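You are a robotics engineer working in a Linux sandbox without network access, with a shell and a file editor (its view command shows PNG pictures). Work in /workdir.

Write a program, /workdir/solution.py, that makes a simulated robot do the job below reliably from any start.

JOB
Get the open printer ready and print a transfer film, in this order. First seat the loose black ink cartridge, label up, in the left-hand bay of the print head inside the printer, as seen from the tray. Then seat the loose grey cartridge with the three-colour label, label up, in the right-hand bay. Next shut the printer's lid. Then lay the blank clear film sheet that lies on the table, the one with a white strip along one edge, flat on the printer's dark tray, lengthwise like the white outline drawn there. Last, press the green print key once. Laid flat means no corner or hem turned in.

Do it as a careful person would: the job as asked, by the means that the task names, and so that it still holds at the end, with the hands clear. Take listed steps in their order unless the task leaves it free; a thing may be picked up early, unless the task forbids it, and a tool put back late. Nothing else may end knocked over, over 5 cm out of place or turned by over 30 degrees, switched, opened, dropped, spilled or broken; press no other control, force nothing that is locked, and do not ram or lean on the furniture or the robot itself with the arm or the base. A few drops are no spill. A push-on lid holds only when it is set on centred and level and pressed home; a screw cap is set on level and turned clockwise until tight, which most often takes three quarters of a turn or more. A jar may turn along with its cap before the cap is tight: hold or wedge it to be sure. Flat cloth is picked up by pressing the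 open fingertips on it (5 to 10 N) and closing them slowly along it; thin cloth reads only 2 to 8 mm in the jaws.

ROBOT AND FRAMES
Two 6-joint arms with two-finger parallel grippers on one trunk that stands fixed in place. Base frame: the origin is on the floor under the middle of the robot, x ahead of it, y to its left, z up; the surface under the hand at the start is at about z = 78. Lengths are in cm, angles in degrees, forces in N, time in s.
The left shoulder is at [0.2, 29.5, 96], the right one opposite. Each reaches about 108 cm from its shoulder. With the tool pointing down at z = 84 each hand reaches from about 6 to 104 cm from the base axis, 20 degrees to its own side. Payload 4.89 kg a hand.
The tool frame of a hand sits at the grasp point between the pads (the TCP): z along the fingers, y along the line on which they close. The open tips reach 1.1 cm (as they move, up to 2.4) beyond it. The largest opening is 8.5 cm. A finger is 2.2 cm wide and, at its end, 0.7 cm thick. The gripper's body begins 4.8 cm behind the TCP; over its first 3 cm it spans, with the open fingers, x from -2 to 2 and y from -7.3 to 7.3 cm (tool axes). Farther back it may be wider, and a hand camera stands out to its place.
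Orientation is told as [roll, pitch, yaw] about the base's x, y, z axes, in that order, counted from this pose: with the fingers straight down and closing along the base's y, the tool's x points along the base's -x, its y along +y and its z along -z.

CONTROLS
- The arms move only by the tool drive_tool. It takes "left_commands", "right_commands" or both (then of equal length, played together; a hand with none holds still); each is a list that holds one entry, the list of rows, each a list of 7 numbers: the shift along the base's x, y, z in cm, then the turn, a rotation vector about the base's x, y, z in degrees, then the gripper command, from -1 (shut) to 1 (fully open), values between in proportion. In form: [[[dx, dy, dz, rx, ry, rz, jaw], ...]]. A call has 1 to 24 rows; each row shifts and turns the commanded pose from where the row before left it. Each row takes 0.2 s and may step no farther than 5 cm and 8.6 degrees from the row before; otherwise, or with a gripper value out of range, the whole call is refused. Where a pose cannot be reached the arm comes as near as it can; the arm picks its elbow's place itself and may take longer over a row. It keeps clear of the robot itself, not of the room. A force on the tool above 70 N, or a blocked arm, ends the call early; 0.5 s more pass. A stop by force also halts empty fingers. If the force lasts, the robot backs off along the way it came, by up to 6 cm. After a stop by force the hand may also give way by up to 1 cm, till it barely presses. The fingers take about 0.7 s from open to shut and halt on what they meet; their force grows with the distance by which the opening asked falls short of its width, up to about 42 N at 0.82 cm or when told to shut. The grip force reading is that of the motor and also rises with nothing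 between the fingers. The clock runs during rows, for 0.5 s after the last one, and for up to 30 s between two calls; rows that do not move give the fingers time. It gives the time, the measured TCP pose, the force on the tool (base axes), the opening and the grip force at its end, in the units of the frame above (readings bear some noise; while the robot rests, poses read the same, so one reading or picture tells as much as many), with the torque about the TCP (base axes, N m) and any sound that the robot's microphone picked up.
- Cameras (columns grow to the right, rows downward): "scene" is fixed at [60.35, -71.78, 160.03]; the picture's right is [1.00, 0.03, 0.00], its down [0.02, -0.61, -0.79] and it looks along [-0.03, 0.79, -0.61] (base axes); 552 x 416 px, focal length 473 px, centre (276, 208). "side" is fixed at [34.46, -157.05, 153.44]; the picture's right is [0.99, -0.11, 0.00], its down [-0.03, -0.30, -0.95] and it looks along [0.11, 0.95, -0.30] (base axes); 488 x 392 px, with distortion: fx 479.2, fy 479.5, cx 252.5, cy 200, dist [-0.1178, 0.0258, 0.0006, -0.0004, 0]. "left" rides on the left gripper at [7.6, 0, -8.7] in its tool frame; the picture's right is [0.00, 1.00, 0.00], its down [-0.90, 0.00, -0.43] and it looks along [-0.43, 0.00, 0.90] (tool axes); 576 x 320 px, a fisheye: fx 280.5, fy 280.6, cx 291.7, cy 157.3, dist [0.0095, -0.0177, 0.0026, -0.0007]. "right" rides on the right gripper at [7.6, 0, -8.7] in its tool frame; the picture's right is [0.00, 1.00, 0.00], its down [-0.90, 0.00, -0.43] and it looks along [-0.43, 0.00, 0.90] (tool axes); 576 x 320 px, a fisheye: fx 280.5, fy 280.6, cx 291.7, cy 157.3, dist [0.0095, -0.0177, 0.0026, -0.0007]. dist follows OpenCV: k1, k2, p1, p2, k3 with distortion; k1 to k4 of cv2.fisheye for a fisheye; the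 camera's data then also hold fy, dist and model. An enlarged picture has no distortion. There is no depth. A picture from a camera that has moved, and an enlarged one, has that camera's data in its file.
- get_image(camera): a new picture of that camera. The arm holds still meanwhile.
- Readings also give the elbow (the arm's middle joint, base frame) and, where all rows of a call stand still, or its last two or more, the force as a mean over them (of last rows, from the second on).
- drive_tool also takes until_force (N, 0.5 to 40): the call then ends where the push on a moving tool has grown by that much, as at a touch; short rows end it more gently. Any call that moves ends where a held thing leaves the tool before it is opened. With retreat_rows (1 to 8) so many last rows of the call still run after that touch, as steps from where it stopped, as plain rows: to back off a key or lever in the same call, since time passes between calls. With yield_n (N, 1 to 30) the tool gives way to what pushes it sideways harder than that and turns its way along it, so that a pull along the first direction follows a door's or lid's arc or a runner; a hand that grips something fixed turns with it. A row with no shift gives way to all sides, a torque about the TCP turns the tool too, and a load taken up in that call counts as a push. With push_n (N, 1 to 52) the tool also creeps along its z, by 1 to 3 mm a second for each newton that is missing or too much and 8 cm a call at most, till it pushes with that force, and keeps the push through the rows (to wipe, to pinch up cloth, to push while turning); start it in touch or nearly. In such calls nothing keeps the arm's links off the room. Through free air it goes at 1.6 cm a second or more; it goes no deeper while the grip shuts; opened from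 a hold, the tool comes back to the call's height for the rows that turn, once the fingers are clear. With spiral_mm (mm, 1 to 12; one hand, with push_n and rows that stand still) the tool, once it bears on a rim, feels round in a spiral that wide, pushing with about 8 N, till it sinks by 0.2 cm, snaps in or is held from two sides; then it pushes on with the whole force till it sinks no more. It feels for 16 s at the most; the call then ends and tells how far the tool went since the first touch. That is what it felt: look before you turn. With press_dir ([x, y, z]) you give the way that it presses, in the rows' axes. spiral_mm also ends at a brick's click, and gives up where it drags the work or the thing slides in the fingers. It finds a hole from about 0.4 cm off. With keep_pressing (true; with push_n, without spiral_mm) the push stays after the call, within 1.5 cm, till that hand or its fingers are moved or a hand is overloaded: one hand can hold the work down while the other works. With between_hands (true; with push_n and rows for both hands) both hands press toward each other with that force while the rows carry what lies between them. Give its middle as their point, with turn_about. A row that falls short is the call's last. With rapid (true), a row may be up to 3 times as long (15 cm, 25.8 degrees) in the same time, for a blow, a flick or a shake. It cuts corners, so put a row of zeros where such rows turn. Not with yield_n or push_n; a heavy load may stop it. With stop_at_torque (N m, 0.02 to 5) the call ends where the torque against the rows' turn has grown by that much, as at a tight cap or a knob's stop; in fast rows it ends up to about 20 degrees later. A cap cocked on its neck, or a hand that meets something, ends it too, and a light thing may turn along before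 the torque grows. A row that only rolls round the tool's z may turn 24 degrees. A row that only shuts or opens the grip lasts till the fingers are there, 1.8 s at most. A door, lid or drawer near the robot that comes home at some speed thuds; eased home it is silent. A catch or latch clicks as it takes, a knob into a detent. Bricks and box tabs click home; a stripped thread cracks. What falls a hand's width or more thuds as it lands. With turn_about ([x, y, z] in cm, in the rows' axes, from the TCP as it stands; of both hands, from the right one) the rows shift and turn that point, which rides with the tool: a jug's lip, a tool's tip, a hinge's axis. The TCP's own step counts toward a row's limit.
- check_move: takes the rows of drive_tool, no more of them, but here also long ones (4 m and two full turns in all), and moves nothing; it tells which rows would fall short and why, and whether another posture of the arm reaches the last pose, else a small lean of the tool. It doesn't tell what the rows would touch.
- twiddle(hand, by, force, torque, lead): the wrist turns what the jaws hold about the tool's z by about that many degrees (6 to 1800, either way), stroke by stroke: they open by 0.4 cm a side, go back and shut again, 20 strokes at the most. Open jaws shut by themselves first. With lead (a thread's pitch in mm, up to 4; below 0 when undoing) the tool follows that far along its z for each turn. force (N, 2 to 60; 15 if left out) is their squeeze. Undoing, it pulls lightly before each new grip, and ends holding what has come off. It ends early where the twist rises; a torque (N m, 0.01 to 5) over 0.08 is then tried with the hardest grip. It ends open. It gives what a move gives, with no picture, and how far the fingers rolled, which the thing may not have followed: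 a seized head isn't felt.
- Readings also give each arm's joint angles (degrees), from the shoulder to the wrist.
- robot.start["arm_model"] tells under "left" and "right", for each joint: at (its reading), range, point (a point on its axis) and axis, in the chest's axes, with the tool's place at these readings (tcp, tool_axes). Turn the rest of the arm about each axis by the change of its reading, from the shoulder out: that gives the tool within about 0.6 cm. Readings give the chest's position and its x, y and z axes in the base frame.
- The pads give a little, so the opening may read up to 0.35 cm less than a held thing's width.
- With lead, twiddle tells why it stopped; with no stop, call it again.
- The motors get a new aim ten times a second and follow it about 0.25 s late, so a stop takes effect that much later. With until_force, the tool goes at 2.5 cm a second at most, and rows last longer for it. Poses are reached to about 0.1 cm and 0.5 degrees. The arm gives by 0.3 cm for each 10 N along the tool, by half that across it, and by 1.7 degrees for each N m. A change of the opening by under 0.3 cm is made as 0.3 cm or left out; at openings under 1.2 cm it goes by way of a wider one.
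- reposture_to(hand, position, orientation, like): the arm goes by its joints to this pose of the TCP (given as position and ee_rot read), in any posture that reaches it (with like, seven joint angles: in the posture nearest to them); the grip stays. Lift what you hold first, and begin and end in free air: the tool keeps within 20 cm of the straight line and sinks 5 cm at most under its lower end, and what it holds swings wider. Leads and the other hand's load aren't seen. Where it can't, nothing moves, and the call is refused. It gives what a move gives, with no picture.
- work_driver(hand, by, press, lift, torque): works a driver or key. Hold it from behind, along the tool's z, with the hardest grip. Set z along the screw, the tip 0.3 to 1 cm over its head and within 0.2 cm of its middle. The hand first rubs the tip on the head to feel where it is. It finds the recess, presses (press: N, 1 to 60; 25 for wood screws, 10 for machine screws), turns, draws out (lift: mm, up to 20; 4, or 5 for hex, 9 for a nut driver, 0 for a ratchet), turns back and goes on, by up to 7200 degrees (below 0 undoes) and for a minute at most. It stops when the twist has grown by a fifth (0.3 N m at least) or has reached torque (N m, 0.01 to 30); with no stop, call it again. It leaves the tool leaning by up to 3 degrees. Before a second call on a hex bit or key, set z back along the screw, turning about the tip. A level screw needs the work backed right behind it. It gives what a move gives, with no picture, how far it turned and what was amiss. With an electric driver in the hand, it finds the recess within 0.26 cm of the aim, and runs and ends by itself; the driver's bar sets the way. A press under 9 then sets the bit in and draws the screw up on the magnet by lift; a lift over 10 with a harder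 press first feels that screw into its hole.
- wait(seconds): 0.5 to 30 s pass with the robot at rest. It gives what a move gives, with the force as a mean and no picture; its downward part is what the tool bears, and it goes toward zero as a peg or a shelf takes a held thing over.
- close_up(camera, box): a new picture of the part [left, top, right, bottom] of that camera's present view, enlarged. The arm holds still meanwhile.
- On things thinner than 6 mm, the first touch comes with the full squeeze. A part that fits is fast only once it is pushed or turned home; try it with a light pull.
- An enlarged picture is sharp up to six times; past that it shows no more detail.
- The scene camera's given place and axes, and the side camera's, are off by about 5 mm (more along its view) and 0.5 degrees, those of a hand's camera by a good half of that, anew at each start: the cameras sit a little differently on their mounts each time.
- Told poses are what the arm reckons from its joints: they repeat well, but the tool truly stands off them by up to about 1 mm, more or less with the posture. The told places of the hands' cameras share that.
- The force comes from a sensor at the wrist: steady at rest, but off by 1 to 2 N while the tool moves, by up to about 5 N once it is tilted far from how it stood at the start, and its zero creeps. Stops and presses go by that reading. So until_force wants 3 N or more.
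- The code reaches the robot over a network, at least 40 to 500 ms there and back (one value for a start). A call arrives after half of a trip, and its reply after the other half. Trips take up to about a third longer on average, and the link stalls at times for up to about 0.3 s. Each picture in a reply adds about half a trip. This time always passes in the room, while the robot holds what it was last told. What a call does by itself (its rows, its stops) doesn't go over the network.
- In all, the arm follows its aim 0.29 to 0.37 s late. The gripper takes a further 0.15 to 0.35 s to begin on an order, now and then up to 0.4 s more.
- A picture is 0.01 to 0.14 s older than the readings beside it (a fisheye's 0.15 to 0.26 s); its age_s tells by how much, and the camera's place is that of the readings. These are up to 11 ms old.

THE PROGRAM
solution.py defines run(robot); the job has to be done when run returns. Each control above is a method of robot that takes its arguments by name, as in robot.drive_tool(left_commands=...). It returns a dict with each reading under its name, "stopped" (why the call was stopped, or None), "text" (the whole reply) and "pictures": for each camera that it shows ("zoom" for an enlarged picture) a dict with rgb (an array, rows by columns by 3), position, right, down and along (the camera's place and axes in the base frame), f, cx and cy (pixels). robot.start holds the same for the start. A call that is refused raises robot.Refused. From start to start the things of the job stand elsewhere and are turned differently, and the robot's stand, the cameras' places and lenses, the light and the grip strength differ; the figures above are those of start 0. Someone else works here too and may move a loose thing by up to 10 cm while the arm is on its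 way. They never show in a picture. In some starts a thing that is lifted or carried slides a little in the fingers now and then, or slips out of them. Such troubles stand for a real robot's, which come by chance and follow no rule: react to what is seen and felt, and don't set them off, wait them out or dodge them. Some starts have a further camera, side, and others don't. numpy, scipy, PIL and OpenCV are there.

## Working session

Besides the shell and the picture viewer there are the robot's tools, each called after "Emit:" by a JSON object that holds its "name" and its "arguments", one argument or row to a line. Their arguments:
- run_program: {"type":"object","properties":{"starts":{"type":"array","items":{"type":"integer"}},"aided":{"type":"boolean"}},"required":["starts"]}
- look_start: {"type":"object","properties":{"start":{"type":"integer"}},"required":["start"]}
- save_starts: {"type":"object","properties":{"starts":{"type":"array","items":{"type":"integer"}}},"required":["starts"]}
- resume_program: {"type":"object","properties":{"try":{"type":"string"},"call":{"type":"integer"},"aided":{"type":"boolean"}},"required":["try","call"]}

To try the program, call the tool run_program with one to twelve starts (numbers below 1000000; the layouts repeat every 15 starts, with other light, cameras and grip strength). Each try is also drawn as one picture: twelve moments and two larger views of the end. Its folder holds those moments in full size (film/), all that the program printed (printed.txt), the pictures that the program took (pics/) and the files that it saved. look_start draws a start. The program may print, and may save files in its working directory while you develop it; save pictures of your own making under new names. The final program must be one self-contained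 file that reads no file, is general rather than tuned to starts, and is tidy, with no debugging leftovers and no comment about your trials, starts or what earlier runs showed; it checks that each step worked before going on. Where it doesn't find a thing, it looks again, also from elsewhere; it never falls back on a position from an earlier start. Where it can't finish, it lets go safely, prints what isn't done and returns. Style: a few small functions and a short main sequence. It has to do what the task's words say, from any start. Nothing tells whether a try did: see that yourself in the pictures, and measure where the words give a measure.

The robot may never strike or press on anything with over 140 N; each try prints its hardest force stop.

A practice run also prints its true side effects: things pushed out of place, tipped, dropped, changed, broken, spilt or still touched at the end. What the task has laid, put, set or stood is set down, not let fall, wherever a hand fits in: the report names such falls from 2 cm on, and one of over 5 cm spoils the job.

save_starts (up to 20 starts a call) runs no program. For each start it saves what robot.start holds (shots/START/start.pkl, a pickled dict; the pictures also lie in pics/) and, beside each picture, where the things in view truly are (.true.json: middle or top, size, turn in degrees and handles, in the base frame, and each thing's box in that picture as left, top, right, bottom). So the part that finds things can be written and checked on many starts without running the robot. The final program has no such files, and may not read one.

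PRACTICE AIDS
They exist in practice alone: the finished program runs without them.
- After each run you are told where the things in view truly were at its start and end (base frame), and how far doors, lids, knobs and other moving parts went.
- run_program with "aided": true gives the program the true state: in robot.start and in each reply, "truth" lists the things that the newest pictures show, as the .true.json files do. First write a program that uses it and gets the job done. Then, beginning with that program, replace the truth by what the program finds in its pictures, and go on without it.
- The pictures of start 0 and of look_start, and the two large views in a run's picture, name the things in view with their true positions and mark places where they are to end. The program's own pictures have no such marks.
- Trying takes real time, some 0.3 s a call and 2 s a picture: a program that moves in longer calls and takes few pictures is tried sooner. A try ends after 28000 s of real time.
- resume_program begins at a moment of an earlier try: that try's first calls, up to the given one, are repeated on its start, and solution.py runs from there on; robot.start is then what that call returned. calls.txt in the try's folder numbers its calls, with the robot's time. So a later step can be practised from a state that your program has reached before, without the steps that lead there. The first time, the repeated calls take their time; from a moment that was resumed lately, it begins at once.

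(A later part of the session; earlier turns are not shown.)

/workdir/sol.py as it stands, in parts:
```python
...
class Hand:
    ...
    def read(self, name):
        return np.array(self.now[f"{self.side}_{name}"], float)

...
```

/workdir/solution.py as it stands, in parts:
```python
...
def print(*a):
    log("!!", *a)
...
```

View /workdir/runs/031_start45/film.png

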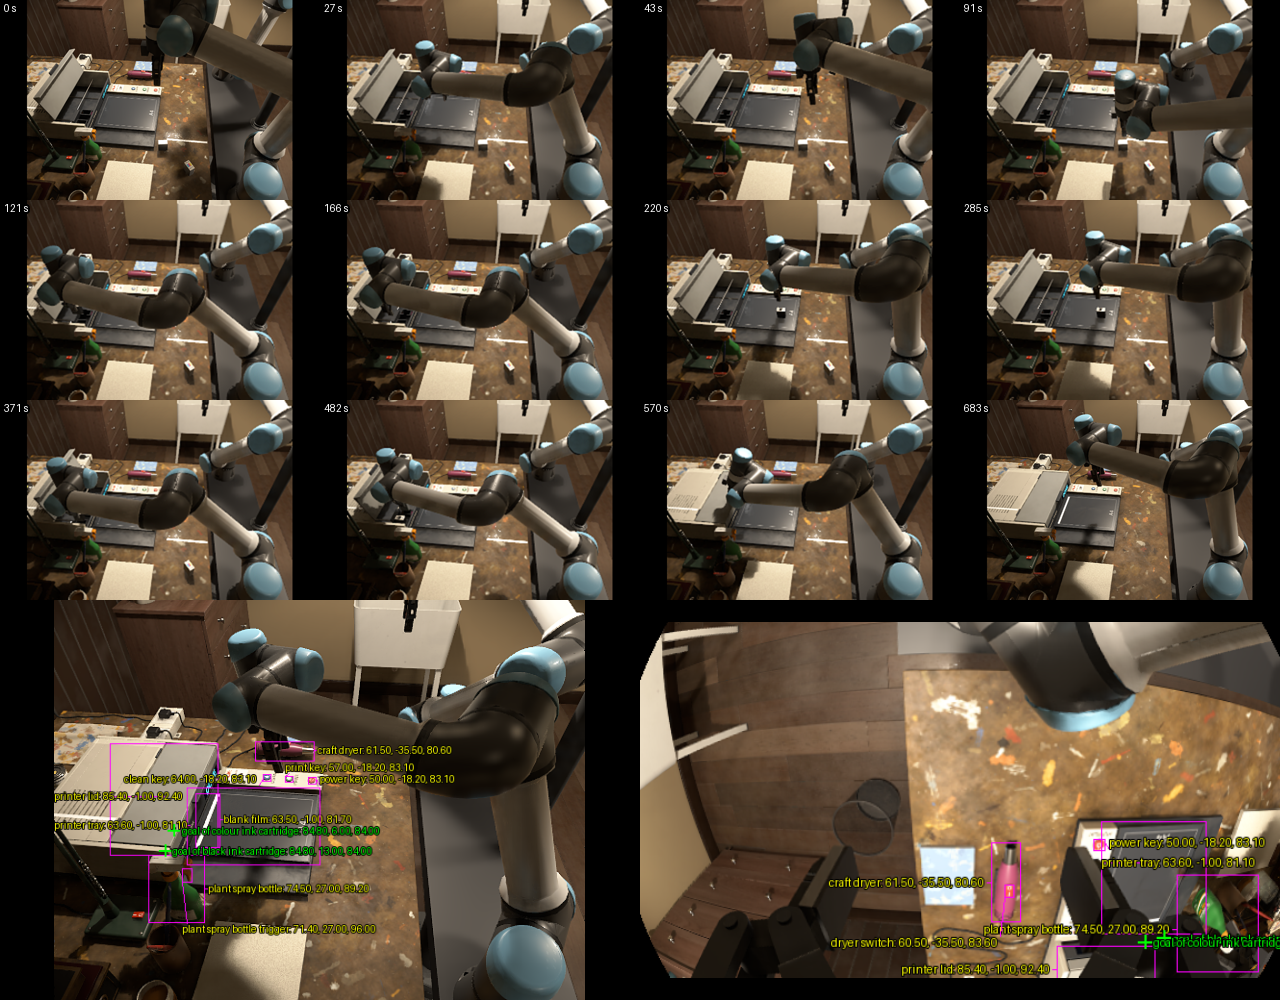

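```bash
cd /workdir && cmp sol.py sol_032.py && wc -l sol.py && sed -n 1,400p sol.py
```

```text
788 sol.py
"""Seat both ink cartridges, shut the lid, lay the film on the tray and press the print key.

Lengths are in cm and angles in degrees. The left hand does the work and finds things with its
own camera. Measures of the printer count from the middle of its tray: x into the printer, y to
the left, z up.
"""
from itertools import product

import cv2
import numpy as np
from scipy.ndimage import gaussian_filter1d
from scipy.optimize import least_squares
from scipy.spatial.transform import Rotation

TABLE = 78.0
SHOULDER = np.array([0.2, 29.5, 96.0])
TRAY_HEIGHT = 3.5
CARTRIDGE = np.array([4.6, 2.6, 5.8])
FALLEN_SIZES = ((5.8, 4.6, 2.6), (5.8, 2.6, 4.6), (4.6, 2.6, 5.8))
CANVAS, DECK, BAY_FLOOR, BAY_RIM = TABLE + np.array([1.6, 3.3, 6.0, 8.5])
BAY_SIDE = {"black": 3.5, "colour": -3.5}


class Mishap(Exception):
    """Something went wrong in a step, which then starts afresh."""


def require(condition, mishap):
    if not condition:
        raise Mishap(mishap)


# ---------------------------------------------------------------- geometry

def turn(roll=0.0, pitch=0.0, yaw=0.0):
    return Rotation.from_euler("xyz", [roll, pitch, yaw], degrees=True)


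def wrap(angle, period=360):
    return (angle + period / 2) % period - period / 2


class Pose:
    """A place and an orientation; calling it maps points out of its own frame."""

    def __init__(self, at, rot=turn()):
        self.at, self.rot = np.array(at, float), rot

    def __call__(self, points):
        return self.at + np.asarray(points, float) @ self.rot.as_matrix().T

    def __mul__(self, other):
        return Pose(self(other.at), self.rot * other.rot)

    def inverse(self):
        return Pose(-self.rot.inv().apply(self.at), self.rot.inv())

    def moved(self, x=0.0, y=0.0, z=0.0, roll=0.0, pitch=0.0, yaw=0.0):
        """This pose, shifted and turned in its own axes."""
        return self * Pose([x, y, z], turn(roll, pitch, yaw))

    def raised(self, dz):
        return Pose(self.at + [0, 0, dz], self.rot)

    @property
    def angles(self):
        return self.rot.as_euler("xyz", degrees=True)


# ---------------------------------------------------------------- seeing

class View:
    """A picture of the hand's fisheye camera; mount corrects how the camera sits on the hand."""

    def __init__(self, picture, mount):
        axes = np.array([picture[name] for name in ("right", "down", "along")]).T
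        self.told = Pose(picture["position"], Rotation.from_matrix(axes))
        self.lens, self.mount = picture, mount
        self.image = picture["rgb"].astype(np.float32)

    def pixels(self, points, mount=None):
        camera = self.told.moved(*(self.mount if mount is None else mount))
        x, y, z = np.moveaxis(camera.inverse()(points), -1, 0)
        radius = np.hypot(x, y) + 1e-9
        angle = np.arctan2(radius, z)
        scale = angle * np.polyval([*self.lens["dist"][::-1], 1], angle ** 2) / radius
        return np.stack([self.lens["cx"] + self.lens["f"] * scale * x,
                         self.lens["cy"] + self.lens["fy"] * scale * y], -1)

    def colours(self, pixels):
        return cv2.remap(self.image, pixels.astype(np.float32), None, cv2.INTER_LINEAR)

    def sample(self, points):
        return self.colours(self.pixels(points))


def grid(half, step):
    xs, ys = (step * np.arange(-round(h / step), round(h / step) + 1) for h in half)
    return np.stack(np.meshgrid(xs, ys, [0.0], indexing="ij"), -1)[:, :, 0]


def detail(image):
    """The edges of an image with their contrast evened out, so that shade and glare count little."""
    image = np.log(image + 12)
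    band = cv2.GaussianBlur(image, (0, 0), 1.0) - cv2.GaussianBlur(image, (0, 0), 2.5)
    energy = cv2.GaussianBlur((band ** 2).mean(-1), (0, 0), 4.0)
    return band / np.sqrt(energy + 0.001)[..., None]


class Pattern:
    """A flat design painted from patches (x, y, half x, half y, colour) on a ground."""

    def __init__(self, step, half, ground, *patches):
        self.step, self.half = step, np.array(half)
        points = grid(half, step)[..., :2]
        image = np.full((*points.shape[:2], 3), ground, np.float32)
        for x, y, half_x, half_y, colour in patches:
            inside = (np.array([half_x, half_y]) - np.abs(points - [x, y])) / step + 0.5
            image += np.clip(inside, 0, 1).prod(-1)[..., None] * (np.array(colour) - image)
        self.detail = detail(image)

    def scores(self, image):
        """The correlation with each part of an image; near zero where that is blank."""
        window = np.ones(self.detail.shape[:2], np.float32)
        energy = np.maximum(cv2.matchTemplate((image ** 2).sum(-1), window, cv2.TM_CCORR), 0.1 * window.size)
        return cv2.matchTemplate(image, self.detail, cv2.TM_CCORR) / np.sqrt(energy) / np.linalg.norm(self.detail)


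def search(views, pattern, planes, reach, rival=None):
    """Slide the pattern over each plane, up to reach from its origin; give the best score and pose.
    Places where a rival pattern fits better are passed over."""
    points = grid(pattern.half + reach, pattern.step)
    rows, columns = pattern.detail.shape[:2]
    found = []
    for plane in planes:
        images = [detail(view.sample(plane(points))) for view in views]
        scores = np.mean([pattern.scores(image) for image in images], 0)
        if rival:
            scores[np.mean([rival.scores(image) for image in images], 0) > scores] = 0
        _, score, _, (column, row) = cv2.minMaxLoc(scores)
        found.append((score, plane.moved(*points[row + rows // 2, column + columns // 2])))
    return max(found, key=lambda match: match[0])


def plain_face_scores(views, points, size):
    """For each point of a grid in steps of 0.2: how well a rectangle round it has four edges and none inside."""
    rows, columns = (round(length / 0.4) for length in size)
    sides, inside = 0, 0
    for view in views:
        image = cv2.GaussianBlur(np.log(view.sample(points).mean(-1) + 12), (0, 0), 0.7)
        slope_x, slope_y = np.abs(np.gradient(image)) / 0.04
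        ends = cv2.blur(np.tanh(np.maximum(slope_x - slope_y, 0)), (2 * columns - 1, 1))
        flanks = cv2.blur(np.tanh(np.maximum(slope_y - slope_x, 0)), (1, 2 * rows - 1))
        sides += np.array([[np.roll(ends, way * rows, 0), np.roll(flanks, way * columns, 1)] for way in (-1, 1)])
        inside += cv2.blur(np.tanh((slope_x + slope_y) / 2), (2 * columns - 5, 2 * rows - 5))
    return (np.abs(sides.prod((0, 1))) ** 0.25 - inside) / len(views)


def level_planes(centre, heights, yaws):
    return [Pose([*centre[:2], z], turn(yaw=yaw)) for z in heights for yaw in yaws]


LIGHT_INSIDE, DARK_INSIDE, EITHER, THIN_LINE = range(4)


def wire(corners, kind, spacing):
    """Short pieces (middle, run, kind) of the edges that join the corners."""
    pieces = []
    for start, end in zip(np.array(corners[:-1], float), np.array(corners[1:], float)):
        count = max(1, round(np.linalg.norm(end - start) / spacing))
        run = (end - start) / (count + 0.5)
        pieces += [[*(start + run * (i + 0.75)), *run, kind] for i in range(count)]
    return pieces


def frame(x, half_x, half_y, kind, spacing):
    signs = ((1, 1), (-1, 1), (-1, -1), (1, -1), (1, 1))
    return wire([(x + i * half_x, j * half_y, 0) for i, j in signs], kind, spacing)


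def find_edges(view, pieces, pose, mount, reach):
    """Look across each piece, up to reach pixels; give where it shows, its normal and if it is seen."""
    middle, run, kind = pieces[:, :3], pieces[:, 3:6], pieces[:, 6:]
    along = view.pixels(pose(middle[:, None] + np.linspace(-0.5, 0.5, 7)[:, None] * run[:, None]), mount)
    centre, tangent = along[:, 3], along[:, -1] - along[:, 0]
    normal = tangent[:, ::-1] * [1, -1] / np.linalg.norm(tangent, axis=1, keepdims=True)
    offsets = np.arange(-reach - 4, reach + 4, 0.1)
    profile = np.mean([view.colours(line[:, None] + offsets[:, None] * normal[:, None]).mean(-1)
                       for line in along.swapaxes(0, 1)], 0)
    slope = gaussian_filter1d(profile, 8, order=1) * 10
    smooth = gaussian_filter1d(profile, 8)
    before, after = np.roll(smooth, 25, 1), np.roll(smooth, -25, 1)
    ridge = (smooth - (before + after) / 2 - np.abs(before - after) / 4) / 2
    strength = np.choose(kind.astype(int), [slope, -slope, np.abs(slope), ridge])
    strength = strength * np.clip(1 - 0.6 * (offsets / reach) ** 2, 0, 1) * (np.abs(offsets) <= reach)
    shift = offsets[strength.argmax(1)]
    seen = (strength.max(1) > 1.2) & (np.abs(shift) < reach - 0.15)
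    seen &= np.all((centre > 3) & (centre < np.array(view.image.shape[1::-1]) - 3), axis=1)
    return centre + shift[:, None] * normal, normal, seen


def fit(views, pieces, pose, free, reaches=(4, 2), mount_too=False):
    """Move a wire model onto the edges in the views. free names what may change of x, y, z, roll,
    pitch and yaw. Gives the pose, the camera's mount and the share of pieces that found their edge."""
    pieces, free = np.array(pieces), free.split()

    def unpack(x):
        mount = views[0].mount + x[len(free):] if mount_too else views[0].mount
        return pose.moved(**dict(zip(free, x))), mount

    def misses(x, edges):
        placed, mount = unpack(x)
        return np.concatenate([((view.pixels(placed(pieces[:, :3]), mount) - target) * normal).sum(1)[seen]
                               for view, (target, normal, seen) in zip(views, edges)] + [0.1 * x])

    x = np.zeros(len(free) + 6 * mount_too)
    for reach in reaches:
        edges = [find_edges(view, pieces, *unpack(x), reach) for view in views]
        result = least_squares(misses, x, args=(edges,), loss="soft_l1", f_scale=0.3)
        x = result.x
    return *unpack(x), np.sum(np.abs(result.fun[:-len(x)]) < 1) / len(pieces) / len(views)


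# ---------------------------------------------------------------- what the things look like

def label(*inks):
    stripes = [(0.245, y, 0.74, 0.35, ink) for y, ink in zip((0.7, 0, -0.7), inks)]
    return Pattern(0.1, (2.6, 1.6), 80, (0, 0, 2.28, 1.28, 220), (1.71, 0, 0.2, 1.02, 150),
                   (-1.3, 0, 0.2, 1.03, 160), *stripes)


PRINTER = Pattern(0.3, (18, 23), 100, (2, 3, 18, 16.2, 70), (0, -12.8, 16, 0.7, 30), (0.2, -17.6, 16.7, 3.8, 220),
                  (0, 0, 14.95, 10.6, 170), (0, 0, 14.75, 10.4, 70), (-13, 0, 1, 1.9, 130),
                  (-13.2, -17.6, 1, 1, (200, 90, 80)), (-6.1, -17.6, 1, 1, (90, 170, 100)),
                  (1.1, -17.6, 1, 1, (90, 120, 190)))
LABELS = {"black": label(40, 40, 40), "colour": label((70, 200, 220), (225, 70, 150), (230, 215, 70))}
BAY = Pattern(0.08, (3.3, 2.3), 45, (0, 0, 2.85, 1.85, 80), (0, 0, 2.45, 1.45, 40))

OUTLINE_WIRE = frame(0, 14.8, 10.45, THIN_LINE, 1.5)
BAY_WIRE = frame(0, 2.85, 1.85, LIGHT_INSIDE, 0.7) + frame(0, 2.45, 1.45, DARK_INSIDE, 0.7)
LABEL_WIRE = frame(0, 2.28, 1.28, LIGHT_INSIDE, 0.6) + frame(0.245, 0.74, 1.05, DARK_INSIDE, 0.5)
HELD_WIRE = LABEL_WIRE + wire([(-2.3, 1.3, -5.8), (-2.3, -1.3, -5.8)], EITHER, 0.3)
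STRIP_WIRE = frame(0, 10.5, 0.5, LIGHT_INSIDE, 1.0)


# ---------------------------------------------------------------- the hand

def bearing(point):
    x, y, _ = point - SHOULDER
    return np.degrees(np.arctan2(y, x))


def distance(point):
    return np.hypot(*(point - SHOULDER)[:2])


def lean(point):
    """How far the fingers must lean forward for the arm to reach down to this point."""
    return np.clip(2.5 * (distance(point) - 87), 0, 25)


def vantage(point, height, roll=0):
    """The steepest pose within reach from which the hand's camera sees a point from this height."""
    for pitch in range(10, -50, -5):
        pose = Pose(point, turn(roll, pitch)).moved(x=7.6 - 0.25 * height, z=height - 8.7)
        if np.linalg.norm(pose([-10, 0, 24.2]) - SHOULDER) < 79:
            break
    return pose


class Hand:
    """An arm with its gripper and camera. Its turn counts from fingers down, closing along y."""

    def __init__(self, robot, side):
        self.robot, self.side, self.now = robot, side, robot.start
        self.gap, self.mount = 8.5, np.zeros(6)

    def read(self, name):
        return np.array(self.now[f"{self.side}_{name}"], float)

    @property
    def pose(self):
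        return Pose(self.read("position"), turn(*self.read("ee_rot")))

    def drive(self, moves, gaps, **options):
        """Play rows of shift and turn, each with its opening; tell whether all of them ran."""
        rows = [[*map(float, move), min(float(gap) / 4.25 - 1, 1)] for move, gap in zip(moves, gaps)]
        self.gap = gaps[-1]
        for first in range(0, len(rows), 24):
            self.now = self.robot.drive_tool(**{f"{self.side}_commands": [rows[first:first + 24]]}, **options)
            if self.now["stopped"]:
                return False
        return True

    def toward(self, goal, step, **options):
        """Move straight toward the goal, turning the way for which the wrist has room."""
        start, shift = self.read("ee_rot"), goal.at - self.pose.at
        swing = wrap(goal.angles - start)
        wrist = self.read("joint angles")[6] - bearing(goal.at) + bearing(self.pose.at)
        end = wrist + swing[2]
        swing[2] = np.clip(wrap(end) if abs(swing[2]) > 20 else end, -173, 173) - wrist
        count = int(max(np.linalg.norm(shift) / step, np.abs(swing).sum() / min(7, 3 * step))) + 1
        turns = [turn(*(start + swing * row / count)) for row in range(count + 1)]
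        moves = [[*shift / count, *(b * a.inv()).as_rotvec(degrees=True)] for a, b in zip(turns, turns[1:])]
        return self.drive(moves, [self.gap] * count, **options)

    def go(self, goal, step=4.0, gap=None, **options):
        """Move through free air."""
        self.gap = self.gap if gap is None else gap
        require(self.toward(goal, step, **options), f"the hand was stopped: {self.now['stopped']}")
        require(np.linalg.norm(self.pose.at - goal.at) < 1.5, "the hand fell short of its goal")

    def touch(self, goal, force=5, step=0.4):
        """Move toward the goal until something is felt; tell whether it was."""
        return not self.toward(goal, step, until_force=force)

    def rise(self):
        """Go straight up, out of whatever the hand is in."""
        x, y, z = self.pose.at
        self.toward(Pose([x, y, max(z + 3, TABLE + 23)], self.pose.rot), 2)

    def grip(self, *gaps, **options):
        self.drive(np.zeros((len(gaps), 6)), gaps, **options)

    def look(self, pose=None):
        """Take a picture, from as near to this pose as the arm comes."""
        require(not pose or self.toward(pose, 4), f"the hand was stopped: {self.now['stopped']}")
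        self.now = self.robot.wait(seconds=0.5)
        return View(self.robot.get_image(camera=self.side)["pictures"][self.side], self.mount)


class Job:
    """What is known of the room: the printer, its print head at the height of the seated labels, and
    where the loose things last were."""

    def __init__(self):
        self.printer, self.head, self.last = None, None, {}

    def clear(self):
        """A pose over the tray from which the hand has a free way to everything."""
        return self.printer.moved(-8, 5, 22)

    def ground(self, points):
        """The height of what lies under these points: the table, the printer's deck or the bays."""
        x, y, _ = np.moveaxis(self.printer.inverse()(points), -1, 0)
        bays, deck = (abs(x - 21) < 4) & (abs(y - 10.5) < 6), (x > -16) & (abs(y + 1) < 20.5)
        return np.select([bays, deck], [BAY_RIM, DECK], TABLE)

    def on_ground(self, point):
        """The point of the table or of the tray's level that lies under this one."""
        return np.array([*point[:2], TABLE if self.ground(point) == TABLE else self.printer.at[2]])

    def lift(self, foot):
        """How far to lift a thing whose foot is at this point, so that it clears what is about it."""
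        x, _, z = self.printer.inverse()(foot)
        return max(2, (11.7 if x > 11 else 4.2) - z)


# ---------------------------------------------------------------- the printer

def find_printer(hand, job):
    """Find the tray, then fit the printer's pose and the camera's mount to its outline seen from all round."""
    for y in (5, -15, 25):
        view = hand.look(Pose([52, y, 125], turn(pitch=-8)))
        score, printer = search([view], PRINTER, level_planes([62, y], [TABLE + TRAY_HEIGHT], range(-30, 31, 5)), 30)
        if score > 0.33:
            break
    require(score > 0.33, "the printer was not found")
    views = [hand.look(printer.moved(x, y, z, 0, pitch, yaw)) for x, y, z, pitch, yaw in (
        (-4, 0, 35, 0, 0), (-6, -6, 13, 0, 90), (-8, 8, 13, 0, 0), (-12, -6, 18, -35, 0), (4, 6, 16, 0, -90),
        (10, -4, 16, -10, 0))]
    printer, mount, share = fit(views, OUTLINE_WIRE, printer, "x y yaw", (14, 6, 2.5), mount_too=True)
    require(share > 0.6, "the outline on the tray was not made out")
    job.printer, hand.mount = printer, mount


# ---------------------------------------------------------------- the cartridges

def search_label(views, kind, planes, reach):
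    rival = next(pattern for name, pattern in LABELS.items() if name != kind)
    return search(views, LABELS[kind], planes, reach, rival)


def look_round(hand, point, height):
    """Three views of a point, from above and from both sides."""
    return [hand.look(vantage(point, height, roll)) for roll in (18, -18, 0)]


def find_standing(views, kind, near, reach):
    """The pose of the label of a cartridge that stands near this point, or None."""
    heights = np.array([TABLE, CANVAS, DECK, BAY_FLOOR, BAY_RIM]) + CARTRIDGE[2]
    score, label = search_label(views, kind, level_planes(near, heights, range(0, 360, 10)), reach)
    label, _, share = fit(views, LABEL_WIRE, label, "x y z yaw")
    return label if score > 0.53 and share > 0.7 else None


def find_fallen(views, job, near, reach):
    """The pose of the top face of a cartridge that lies near this point and its size as it lies, or None."""
    offsets, found = grid((reach + 3, reach + 3), 0.2), []
    for size, support in product(FALLEN_SIZES, (TABLE, CANVAS, DECK, BAY_RIM)):
```

```bash
cd /workdir && sed -n 400,800p sol.py
```

```text
    for size, support in product(FALLEN_SIZES, (TABLE, CANVAS, DECK, BAY_RIM)):
        for plane in level_planes(near, [support + size[2]], range(0, 180, 10)):
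            points = plane(offsets)
            possible = (abs(job.ground(points) + 0.8 - support) < 1) & (np.linalg.norm(offsets, axis=-1) < reach)
            if possible.any():
                scores = plain_face_scores(views, points, size[:2]) * possible
                found.append((scores.max(), plane.moved(*offsets.reshape(-1, 3)[scores.argmax()]), size))
    for score, face, size in sorted(found, key=lambda match: -match[0]):
        if score > 0.3 and not any(find_standing(views, kind, face.at, 3) for kind in LABELS):
            return face, size
    return None


def find_cartridge(hand, job, kind):
    """Look where the cartridge last was, then farther and farther off. Give the pose of its label or,
    if it has fallen over, that of its top face together with its size as it lies."""
    last = job.last.get(kind, job.printer([-28, 28, 0]))
    spots = [job.printer([x, y, 0]) for x in (-30, -8, 14) for y in (-16, 6, 28) if x < 0 or y < 20]
    for spot in [last, *sorted(spots, key=lambda spot: np.linalg.norm(spot - last))]:
        views = look_round(hand, np.array([*spot[:2], TABLE + 6]), 40)
        label = find_standing(views, kind, spot, 19)
        if label and (label := find_standing(look_round(hand, label.at, 26), kind, label.at, 2)):
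            return label, None
        fallen = kind in job.last and find_fallen(views, job, spot, 17)
        if fallen and (fallen := find_fallen(look_round(hand, fallen[0].at, 26), job, fallen[0].at, 2)):
            return fallen
    job.last[kind] = last
    raise Mishap(f"the {kind} cartridge was not found")


def take(hand, hold, width, play=0.5):
    """Come down on a cartridge with open fingers and grip it."""
    hand.go(hold.raised(max(hand.pose.at[2] - hold.at[2], 4)), gap=width + play + 1.3)
    hand.touch(hold)
    require(hand.pose.at[2] < hold.at[2] + 1, "the fingers met something on their way down")
    hand.grip(0)
    if abs(hand.read("width") - width) > play:
        hand.grip(width + play + 1.3)
        raise Mishap("the fingers did not close on the cartridge")


def set_down(hand, pose):
    """Lower the held cartridge until it rests, about at this pose of the hand, and let it go."""
    hand.go(pose.raised(3), step=1.5)
    hand.touch(pose.raised(-1.5))
    hand.grip(hand.read("width") + 2)
    hand.go(hand.pose.raised(10), step=1.5)


def transfer(hand, lift, goal):
    hand.go(hand.pose.raised(lift), step=0.5, until_force=15)
    hand.go(Pose([*goal.at[:2], hand.pose.at[2]], goal.rot), step=1.5)
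    set_down(hand, goal)


def fetch(hand, job, face, height):
    """Bring a cartridge that lies by the printer's wall, where the hand has no room to turn, onto the open tray."""
    hold = Pose(face.at, job.printer.rot * turn(pitch=-lean(face.at)))
    take(hand, hold, 5, play=2.7)
    transfer(hand, job.lift(face([0, 0, -height])), Pose(job.printer([-6, 3, height]), hold.rot))


def stand_up(hand, job, face, length, width, height):
    """Lay a fallen cartridge across the tray, grip it there at a slant and turn its label end up."""
    face = face.moved(yaw=0 if abs(wrap(face.angles[2] - bearing(face.at))) < 90 else 180)
    take(hand, face, width)
    near_end = face.moved(0.1 - length / 2, 0, -height / 2, pitch=-90)
    colours = hand.look().sample(near_end(grid((height / 2 - 1.1, width / 2 - 0.9), 0.1)))
    label_is_near = np.log(colours + 12).std((0, 1)).max() > 0.3
    laid = job.printer.moved(-8, 3, height, yaw=90)
    transfer(hand, job.lift(face([0, 0, -height])), laid.moved(yaw=180 if label_is_near else 0))
    slant = laid.moved(x=length / 2 - 1.2, pitch=55)
    take(hand, slant, width)
    hand.go(slant.raised(length), step=1.5)
    upright = slant.raised(length - 1.2 - height).moved(pitch=-90)
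    hand.go(upright.raised(4), step=1.5)
    set_down(hand, upright)


def grasp(hand, kind, label, tilt):
    """Take a standing cartridge by its sides, near the top; give its label's pose in the hand."""
    hold = Pose([0, 0, -1.4], turn(pitch=-tilt)).moved(z=1.1)
    hand.go((label * hold).raised(12), gap=6)
    for aside in (0, 5, -5):
        view = hand.look((label * hold).raised(6).moved(y=aside))
        score, seen = search_label([view], kind, [label], 1)
        if score > 0.7:
            break
    require(score > 0.55, f"the {kind} cartridge is no longer where it was")
    label, _, _ = fit([view], LABEL_WIRE, seen, "x y yaw")
    take(hand, label * hold, CARTRIDGE[1])
    return hold.inverse()


def in_hand(hand, kind, held):
    """See how the cartridge sits between the fingers now."""
    require(abs(hand.read("width") - CARTRIDGE[1]) < 0.5, f"the {kind} cartridge is not in the hand")
    view = hand.look()
    planes = [(hand.pose * held).raised(-slide) for slide in np.arange(0, 2, 0.3)]
    _, label = search([view], LABELS[kind], planes, 0.6)
    label, _, share = fit([view], HELD_WIRE, label, "x y z pitch", (8, 4, 2))
    return hand.pose.inverse() * label if share > 0.55 else held


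def carry_to_bay(hand, job, kind, label):
    """Take the cartridge low over the tray and over the printer's wall, watching it in the fingers, and
    lower it into its bay. Where it meets the rim, feel for the way in."""
    seat, printer = job.head.moved(0.1, BAY_SIDE[kind]), job.printer
    held = grasp(hand, kind, label, lean(seat.at))
    lifted = label.raised(job.lift(label([0, 0, -CARTRIDGE[2]])))
    way = [printer.moved(x, 5, z) for x, z in ((-10, 10), (11, 10), (11, 17.5)) if x > printer.inverse()(label.at)[0]]
    for stop in (lifted, *way, seat.raised(9.2), seat.raised(4.2)):
        held = in_hand(hand, kind, held)
        hand.go(stop * held.inverse(), step=2)
    home = seat * in_hand(hand, kind, held).inverse()
    hand.go(home.raised(4), step=0.5, until_force=6)
    hand.touch(home.raised(-0.8), force=6)
    if hand.pose.at[2] > home.at[2] + 1.5 and hand.read("width") > 1:
        hand.grip(0, 0, 0, push_n=8, spiral_mm=5, press_dir=[0, 0, -1])
    require(hand.pose.at[2] < home.at[2] + 1.5, f"the {kind} cartridge did not go into its bay")
    hand.grip(4.2)
    hand.go(hand.pose.raised(4.5), step=1.5)
    hand.grip(8.5)


def put_aside(hand, job):
    """Lift the hand and, if a cartridge is still in it, set that down on the tray."""
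    hand.rise()
    if hand.gap == 0 and hand.read("width") > 1:
        spot = Pose(job.printer([-8, 3, 0]), turn(pitch=hand.read("ee_rot")[1]))
        hand.toward(spot.raised(20), 2)
        hand.toward(spot.raised(10), 2)
        hand.touch(spot)
        hand.grip(8.5)


def find_bay(view, job, kind, seat):
    """Note where the print head is now, for it slides; tell whether this bay was made out near the seat."""
    _, rim = search([view], BAY, [seat.raised(-3.3)], 2.5)
    rim, _, share = fit([view], BAY_WIRE, rim, "x y", (3, 2))
    if share > 0.75:
        job.head = rim.moved(y=-BAY_SIDE[kind], z=3.3)
    return share > 0.75


def is_seated(hand, job, kind):
    """Look into the cartridge's bay until either its label or the empty bay is made out."""
    seat = (job.head or job.printer.moved(21.3, 10.5, 8.3)).moved(y=BAY_SIDE[kind])
    for aside in (0, -3):
        view = hand.look(seat.moved(y=aside, z=8.7, pitch=-lean(seat.at)))
        seated = search_label([view], kind, [seat], (0.5, 2.5))[0] > 0.7
        if seated or find_bay(view, job, kind, seat):
            break
    hand.go(job.clear())
    require(seated or job.head, "the bays of the print head were not made out")
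    return seated


def seat_cartridge(hand, job, kind):
    fallen_size = None
    for _ in range(6):
        if not fallen_size and is_seated(hand, job, kind):
            return
        top, fallen_size = find_cartridge(hand, job, kind)
        try:
            if not fallen_size:
                carry_to_bay(hand, job, kind, top)
            elif job.printer.inverse()(top.at)[0] > 6:
                fetch(hand, job, top, fallen_size[2])
            else:
                stand_up(hand, job, top, *fallen_size)
        except (Mishap, hand.robot.Refused):
            put_aside(hand, job)
            raise
        finally:
            job.last[kind] = hand.pose.at
    raise Mishap(f"the {kind} cartridge does not sit in its bay")


# ---------------------------------------------------------------- the lid

def shut_lid(hand, job):
    """Tip the open lid forward with the shut fingers, then ease it home by its tab and feel that it is down."""
    def on_lid(angle, y, out, off, pitch):
        """The hand with the lid open by this angle: out from the hinge and off the lid's top face."""
        at = job.printer.moved(30.8, y, 11.5, pitch=angle)([-out, 0, off])
        return Pose(at, job.printer.rot * turn(pitch=pitch))

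    def behind_rim(angle, clearance=0.0):
        return on_lid(angle, 12, 15.8, 0, 0.7 * (105 - angle) - 55).moved(x=1.1 + clearance, z=0.3)

    def at_tab(angle, clearance=0.0):
        return on_lid(angle, 0, 17.9 + clearance, -0.85, max(angle - 90, -72)).moved(yaw=-90)

    hand.go(job.printer.moved(10, 12, 34, pitch=-55), gap=0)
    hand.go(job.printer.moved(32, 12, 33.5, pitch=-55))
    hand.go(behind_rim(105, 1.5), step=2)
    for angle in range(105, 44, -10):
        hand.go(behind_rim(angle), step=0.5, until_force=12)
    hand.go(hand.pose.raised(5))
    hand.go(Pose(job.printer([8, 5, 31]), at_tab(45).rot), gap=6)
    hand.go(at_tab(45, 5))
    hand.go(at_tab(45), step=1, until_force=5)
    hand.grip(1.6)
    for angle, step in ((35, 0.4), (25, 0.4), (15, 0.4), (8, 0.4), (1, 0.1)):
        hand.touch(at_tab(angle), force=8, step=step)
    hand.grip(3.5)
    hand.go(at_tab(5, 4))
    hand.go(job.printer.moved(5, 0, 25, pitch=-25), gap=0)
    hand.go(job.printer.moved(18, 4, 20, pitch=-25))
    felt = hand.touch(job.printer.moved(18, 4, 13, pitch=-25))
    require(felt and hand.pose.at[2] < job.printer.at[2] + 14.6, "the lid is not shut")
    hand.go(hand.pose.raised(5))
    hand.go(job.clear(), gap=8.5)


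# ---------------------------------------------------------------- the film

STRIP_OFFSET = 14.35
FILM_CORNERS = [(x, y, 0) for x in (-10.5, 10.5) for y in (-14.85, 14.85)]


def search_strip(view, centre, reach):
    """Find a band as long as the film's strip that is whiter than the ground on both its sides."""
    points = grid((reach + 13, reach + 13), 0.25)
    found = []
    for plane in level_planes(centre, centre[2:], range(0, 180, 2)):
        white = view.sample(plane(points)).min(-1)
        ground = np.maximum(np.roll(white, 4, 1), np.roll(white, -4, 1))
        band = np.clip((cv2.erode(white, np.ones((1, 3))) - ground) / 60, 0, 1)
        scores = 2 * cv2.blur(band, (1, 85)) - 101 / 85 * cv2.blur(band, (1, 101))
        _, score, _, (column, row) = cv2.minMaxLoc(scores[52:-52, 52:-52])
        found.append((score, plane.moved(*points[row + 52, column + 52])))
    return max(found, key=lambda match: match[0])


def see_strip(hand, job, spot):
    """Look for the strip from above this spot; give its pose or None."""
    spot = job.on_ground(spot)
    view = hand.look(vantage(spot, 38))
    score, strip = search_strip(view, spot, 20)
    strip, _, share = fit([view], STRIP_WIRE, strip, "x y yaw")
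    return strip if score > 0.65 and share > 0.5 and job.printer.inverse()(strip.at)[0] < 16.5 else None


def find_film(hand, job, guess):
    """The pose of the film's middle, with y toward its strip. Only the strip shows, so of its two
    sides the sheet is taken to lie on the one nearer the guess."""
    expected = guess([0, STRIP_OFFSET, 0])
    spots = [job.printer([x, y, 0]) for x in (-36, -21, -6, 9) for y in (-12, 12)]
    for spot in [expected, *sorted(spots, key=lambda spot: np.linalg.norm(spot - expected))]:
        strip = see_strip(hand, job, spot)
        if strip and np.linalg.norm(strip.at[:2] - spot[:2]) > 4:
            strip = see_strip(hand, job, strip.at)
        if strip:
            sides = [strip.moved(yaw=yaw).moved(y=-STRIP_OFFSET) for yaw in (0, 180)]
            return min(sides, key=lambda film: np.linalg.norm(film.at - guess.at))
    raise Mishap("the film was not found")


def press_on(hand, spot):
    """Set the open fingertips down on the film."""
    hand.go(spot.raised(15), gap=8.4)
    hand.go(spot.raised(3), step=0.5, until_force=10)
    require(hand.touch(spot, force=4, step=0.3), "the fingertips found nothing under them")


def carry_film(hand, film, goal):
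    """Pinch the film up into a loop, carry it to the goal and let it spread there."""
    press_on(hand, film)
    _, _, share = fit([hand.look()], STRIP_WIRE, film.moved(y=STRIP_OFFSET), "x y yaw", (12, 4))
    require(share > 0.4, "the film is no longer where it was")
    hand.grip(8.4, 8.4, push_n=5)
    hand.grip(*np.linspace(8.4, 3.5, 10), push_n=5)
    hand.go(hand.pose.raised(18), step=1.2)
    hand.go(goal.raised(17), step=1.4)
    for height in (14, 11, 8, 5, 2.7):
        hand.go(goal.raised(height), step=1)
    hand.grip(*np.linspace(3.5, 8.4, 10), 8.4, 8.4)
    hand.go(goal.raised(14), step=0.6)


def slide_film(hand, job, film, goal, x):
    """Slide the film to the goal with the fingertips set on it at this x of the printer."""
    y = np.clip(job.printer.inverse()(film.at)[1], -5, 5)
    spot = Pose(job.on_ground(job.printer([x, y, 0])), job.printer.rot)
    press_on(hand, spot)
    hand.grip(8.4, 8.4, push_n=4)
    end = goal * film.inverse() * spot
    hand.toward(end.raised(hand.pose.at[2] - end.at[2]), 0.3, push_n=4)
    hand.go(hand.pose.raised(6), step=1)


def lay_film(hand, job):
    """Carry the film over from the table and nudge it onto the outline. If it hangs over the printer's
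    front edge, it is first slid onto the side that bears its middle."""
    goal, table = job.printer.moved(yaw=-90), job.printer.moved(-32, 0, -TRAY_HEIGHT)
    for tolerance in (0.5, 0.5, 0.5, 0.5, 0.8, 1.2):
        film = find_film(hand, job, job.last.get("film", table))
        if np.abs(film(FILM_CORNERS) - goal(FILM_CORNERS))[:, :2].max() < tolerance:
            return
        x = job.printer.inverse()(film.at)[0]
        if job.ground(film(FILM_CORNERS)).max() == TABLE:
            try:
                carry_film(hand, film, goal)
            finally:
                job.last["film"] = hand.pose
        else:
            end, x = (goal, max(x, -11)) if x > -16 else (table, min(x, -23))
            slide_film(hand, job, film, end, x)
            job.last["film"] = end
    raise Mishap("the film does not lie on the outline")


# ---------------------------------------------------------------- the print key

def tray_is_out(hand, job):
    view = hand.look(vantage(job.printer([-12, 0, 0]), 34))
    front = wire([(-14.8, 10.45, 0), (-14.8, -10.45, 0)], THIN_LINE, 1.0)
    return fit([view], front, job.printer, "x", (3, 2))[2] > 0.5


def press_print(hand, job):
    def greenness(key):
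        red, green, blue = view.sample(key(grid((0.8, 0.8), 0.1))).mean((0, 1))
        return green - (red + blue) / 2

    keys = [job.printer.moved(x, -17.3, 2) for x in (-13.5, -6.5, 0.5)]
    view = hand.look(vantage(keys[1].at, 24))
    key = max(keys, key=greenness)
    hand.go(key.raised(8), gap=0)
    hand.go(key.raised(3.3))
    hand.grip(0)
    hand.touch(key.raised(1.5), force=7, step=0.15)
    clicked = "click" in hand.now["text"]
    hand.go(key.raised(10))
    hand.grip(8.5)
    hand.robot.wait(seconds=3)
    require(clicked or not tray_is_out(hand, job), "the key did not go down")


def await_print(hand, job):
    """Watch the tray run into the printer and come out again."""
    require(not tray_is_out(hand, job), "the printer did not start")
    for _ in range(12):
        hand.robot.wait(seconds=5)
        if tray_is_out(hand, job):
            return
    raise Mishap("the tray did not come out again")


# ---------------------------------------------------------------- the job

def back_off(hand, job):
    """Take the open hand clear."""
    hand.rise()
    hand.grip(8.5)
    if job.printer:
        hand.toward(job.clear(), 4)


def persist(hand, job, step, tries, *arguments):
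    for _ in range(tries):
        try:
            step(hand, job, *arguments)
            return True
        except (Mishap, hand.robot.Refused) as mishap:
            print(f"{step.__name__}: {mishap}")
            back_off(hand, job)
    return False


STEPS = (("find the printer", find_printer, 2),
         ("seat the black cartridge", seat_cartridge, 20, "black"),
         ("seat the colour cartridge", seat_cartridge, 20, "colour"),
         ("shut the lid", shut_lid, 4),
         ("lay the film on the tray", lay_film, 20),
         ("press the print key", press_print, 2),
         ("see the print through", await_print, 1))


def run(robot):
    Hand(robot, "right").toward(Pose([25, -45, 122]), 4)
    hand, job = Hand(robot, "left"), Job()
    for index, (_, *step) in enumerate(STEPS):
        if not persist(hand, job, *step):
            print("Not done:", ", ".join(name for name, *_ in STEPS[index:]))
            return
    print("The film is printed.")
```

```bash
cd /workdir && cp sol.py solution.py && python -c "import ast;ast.parse(open('solution.py').read());print('ok')" && grep -n -i -E "truth|open\(|pickle|imwrite|save" solution.py; md5sum sol.py solution.py
```

```text
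ok
be8a29b95e451c152d198eac9c356caf  sol.py
be8a29b95e451c152d198eac9c356caf  solution.py
```

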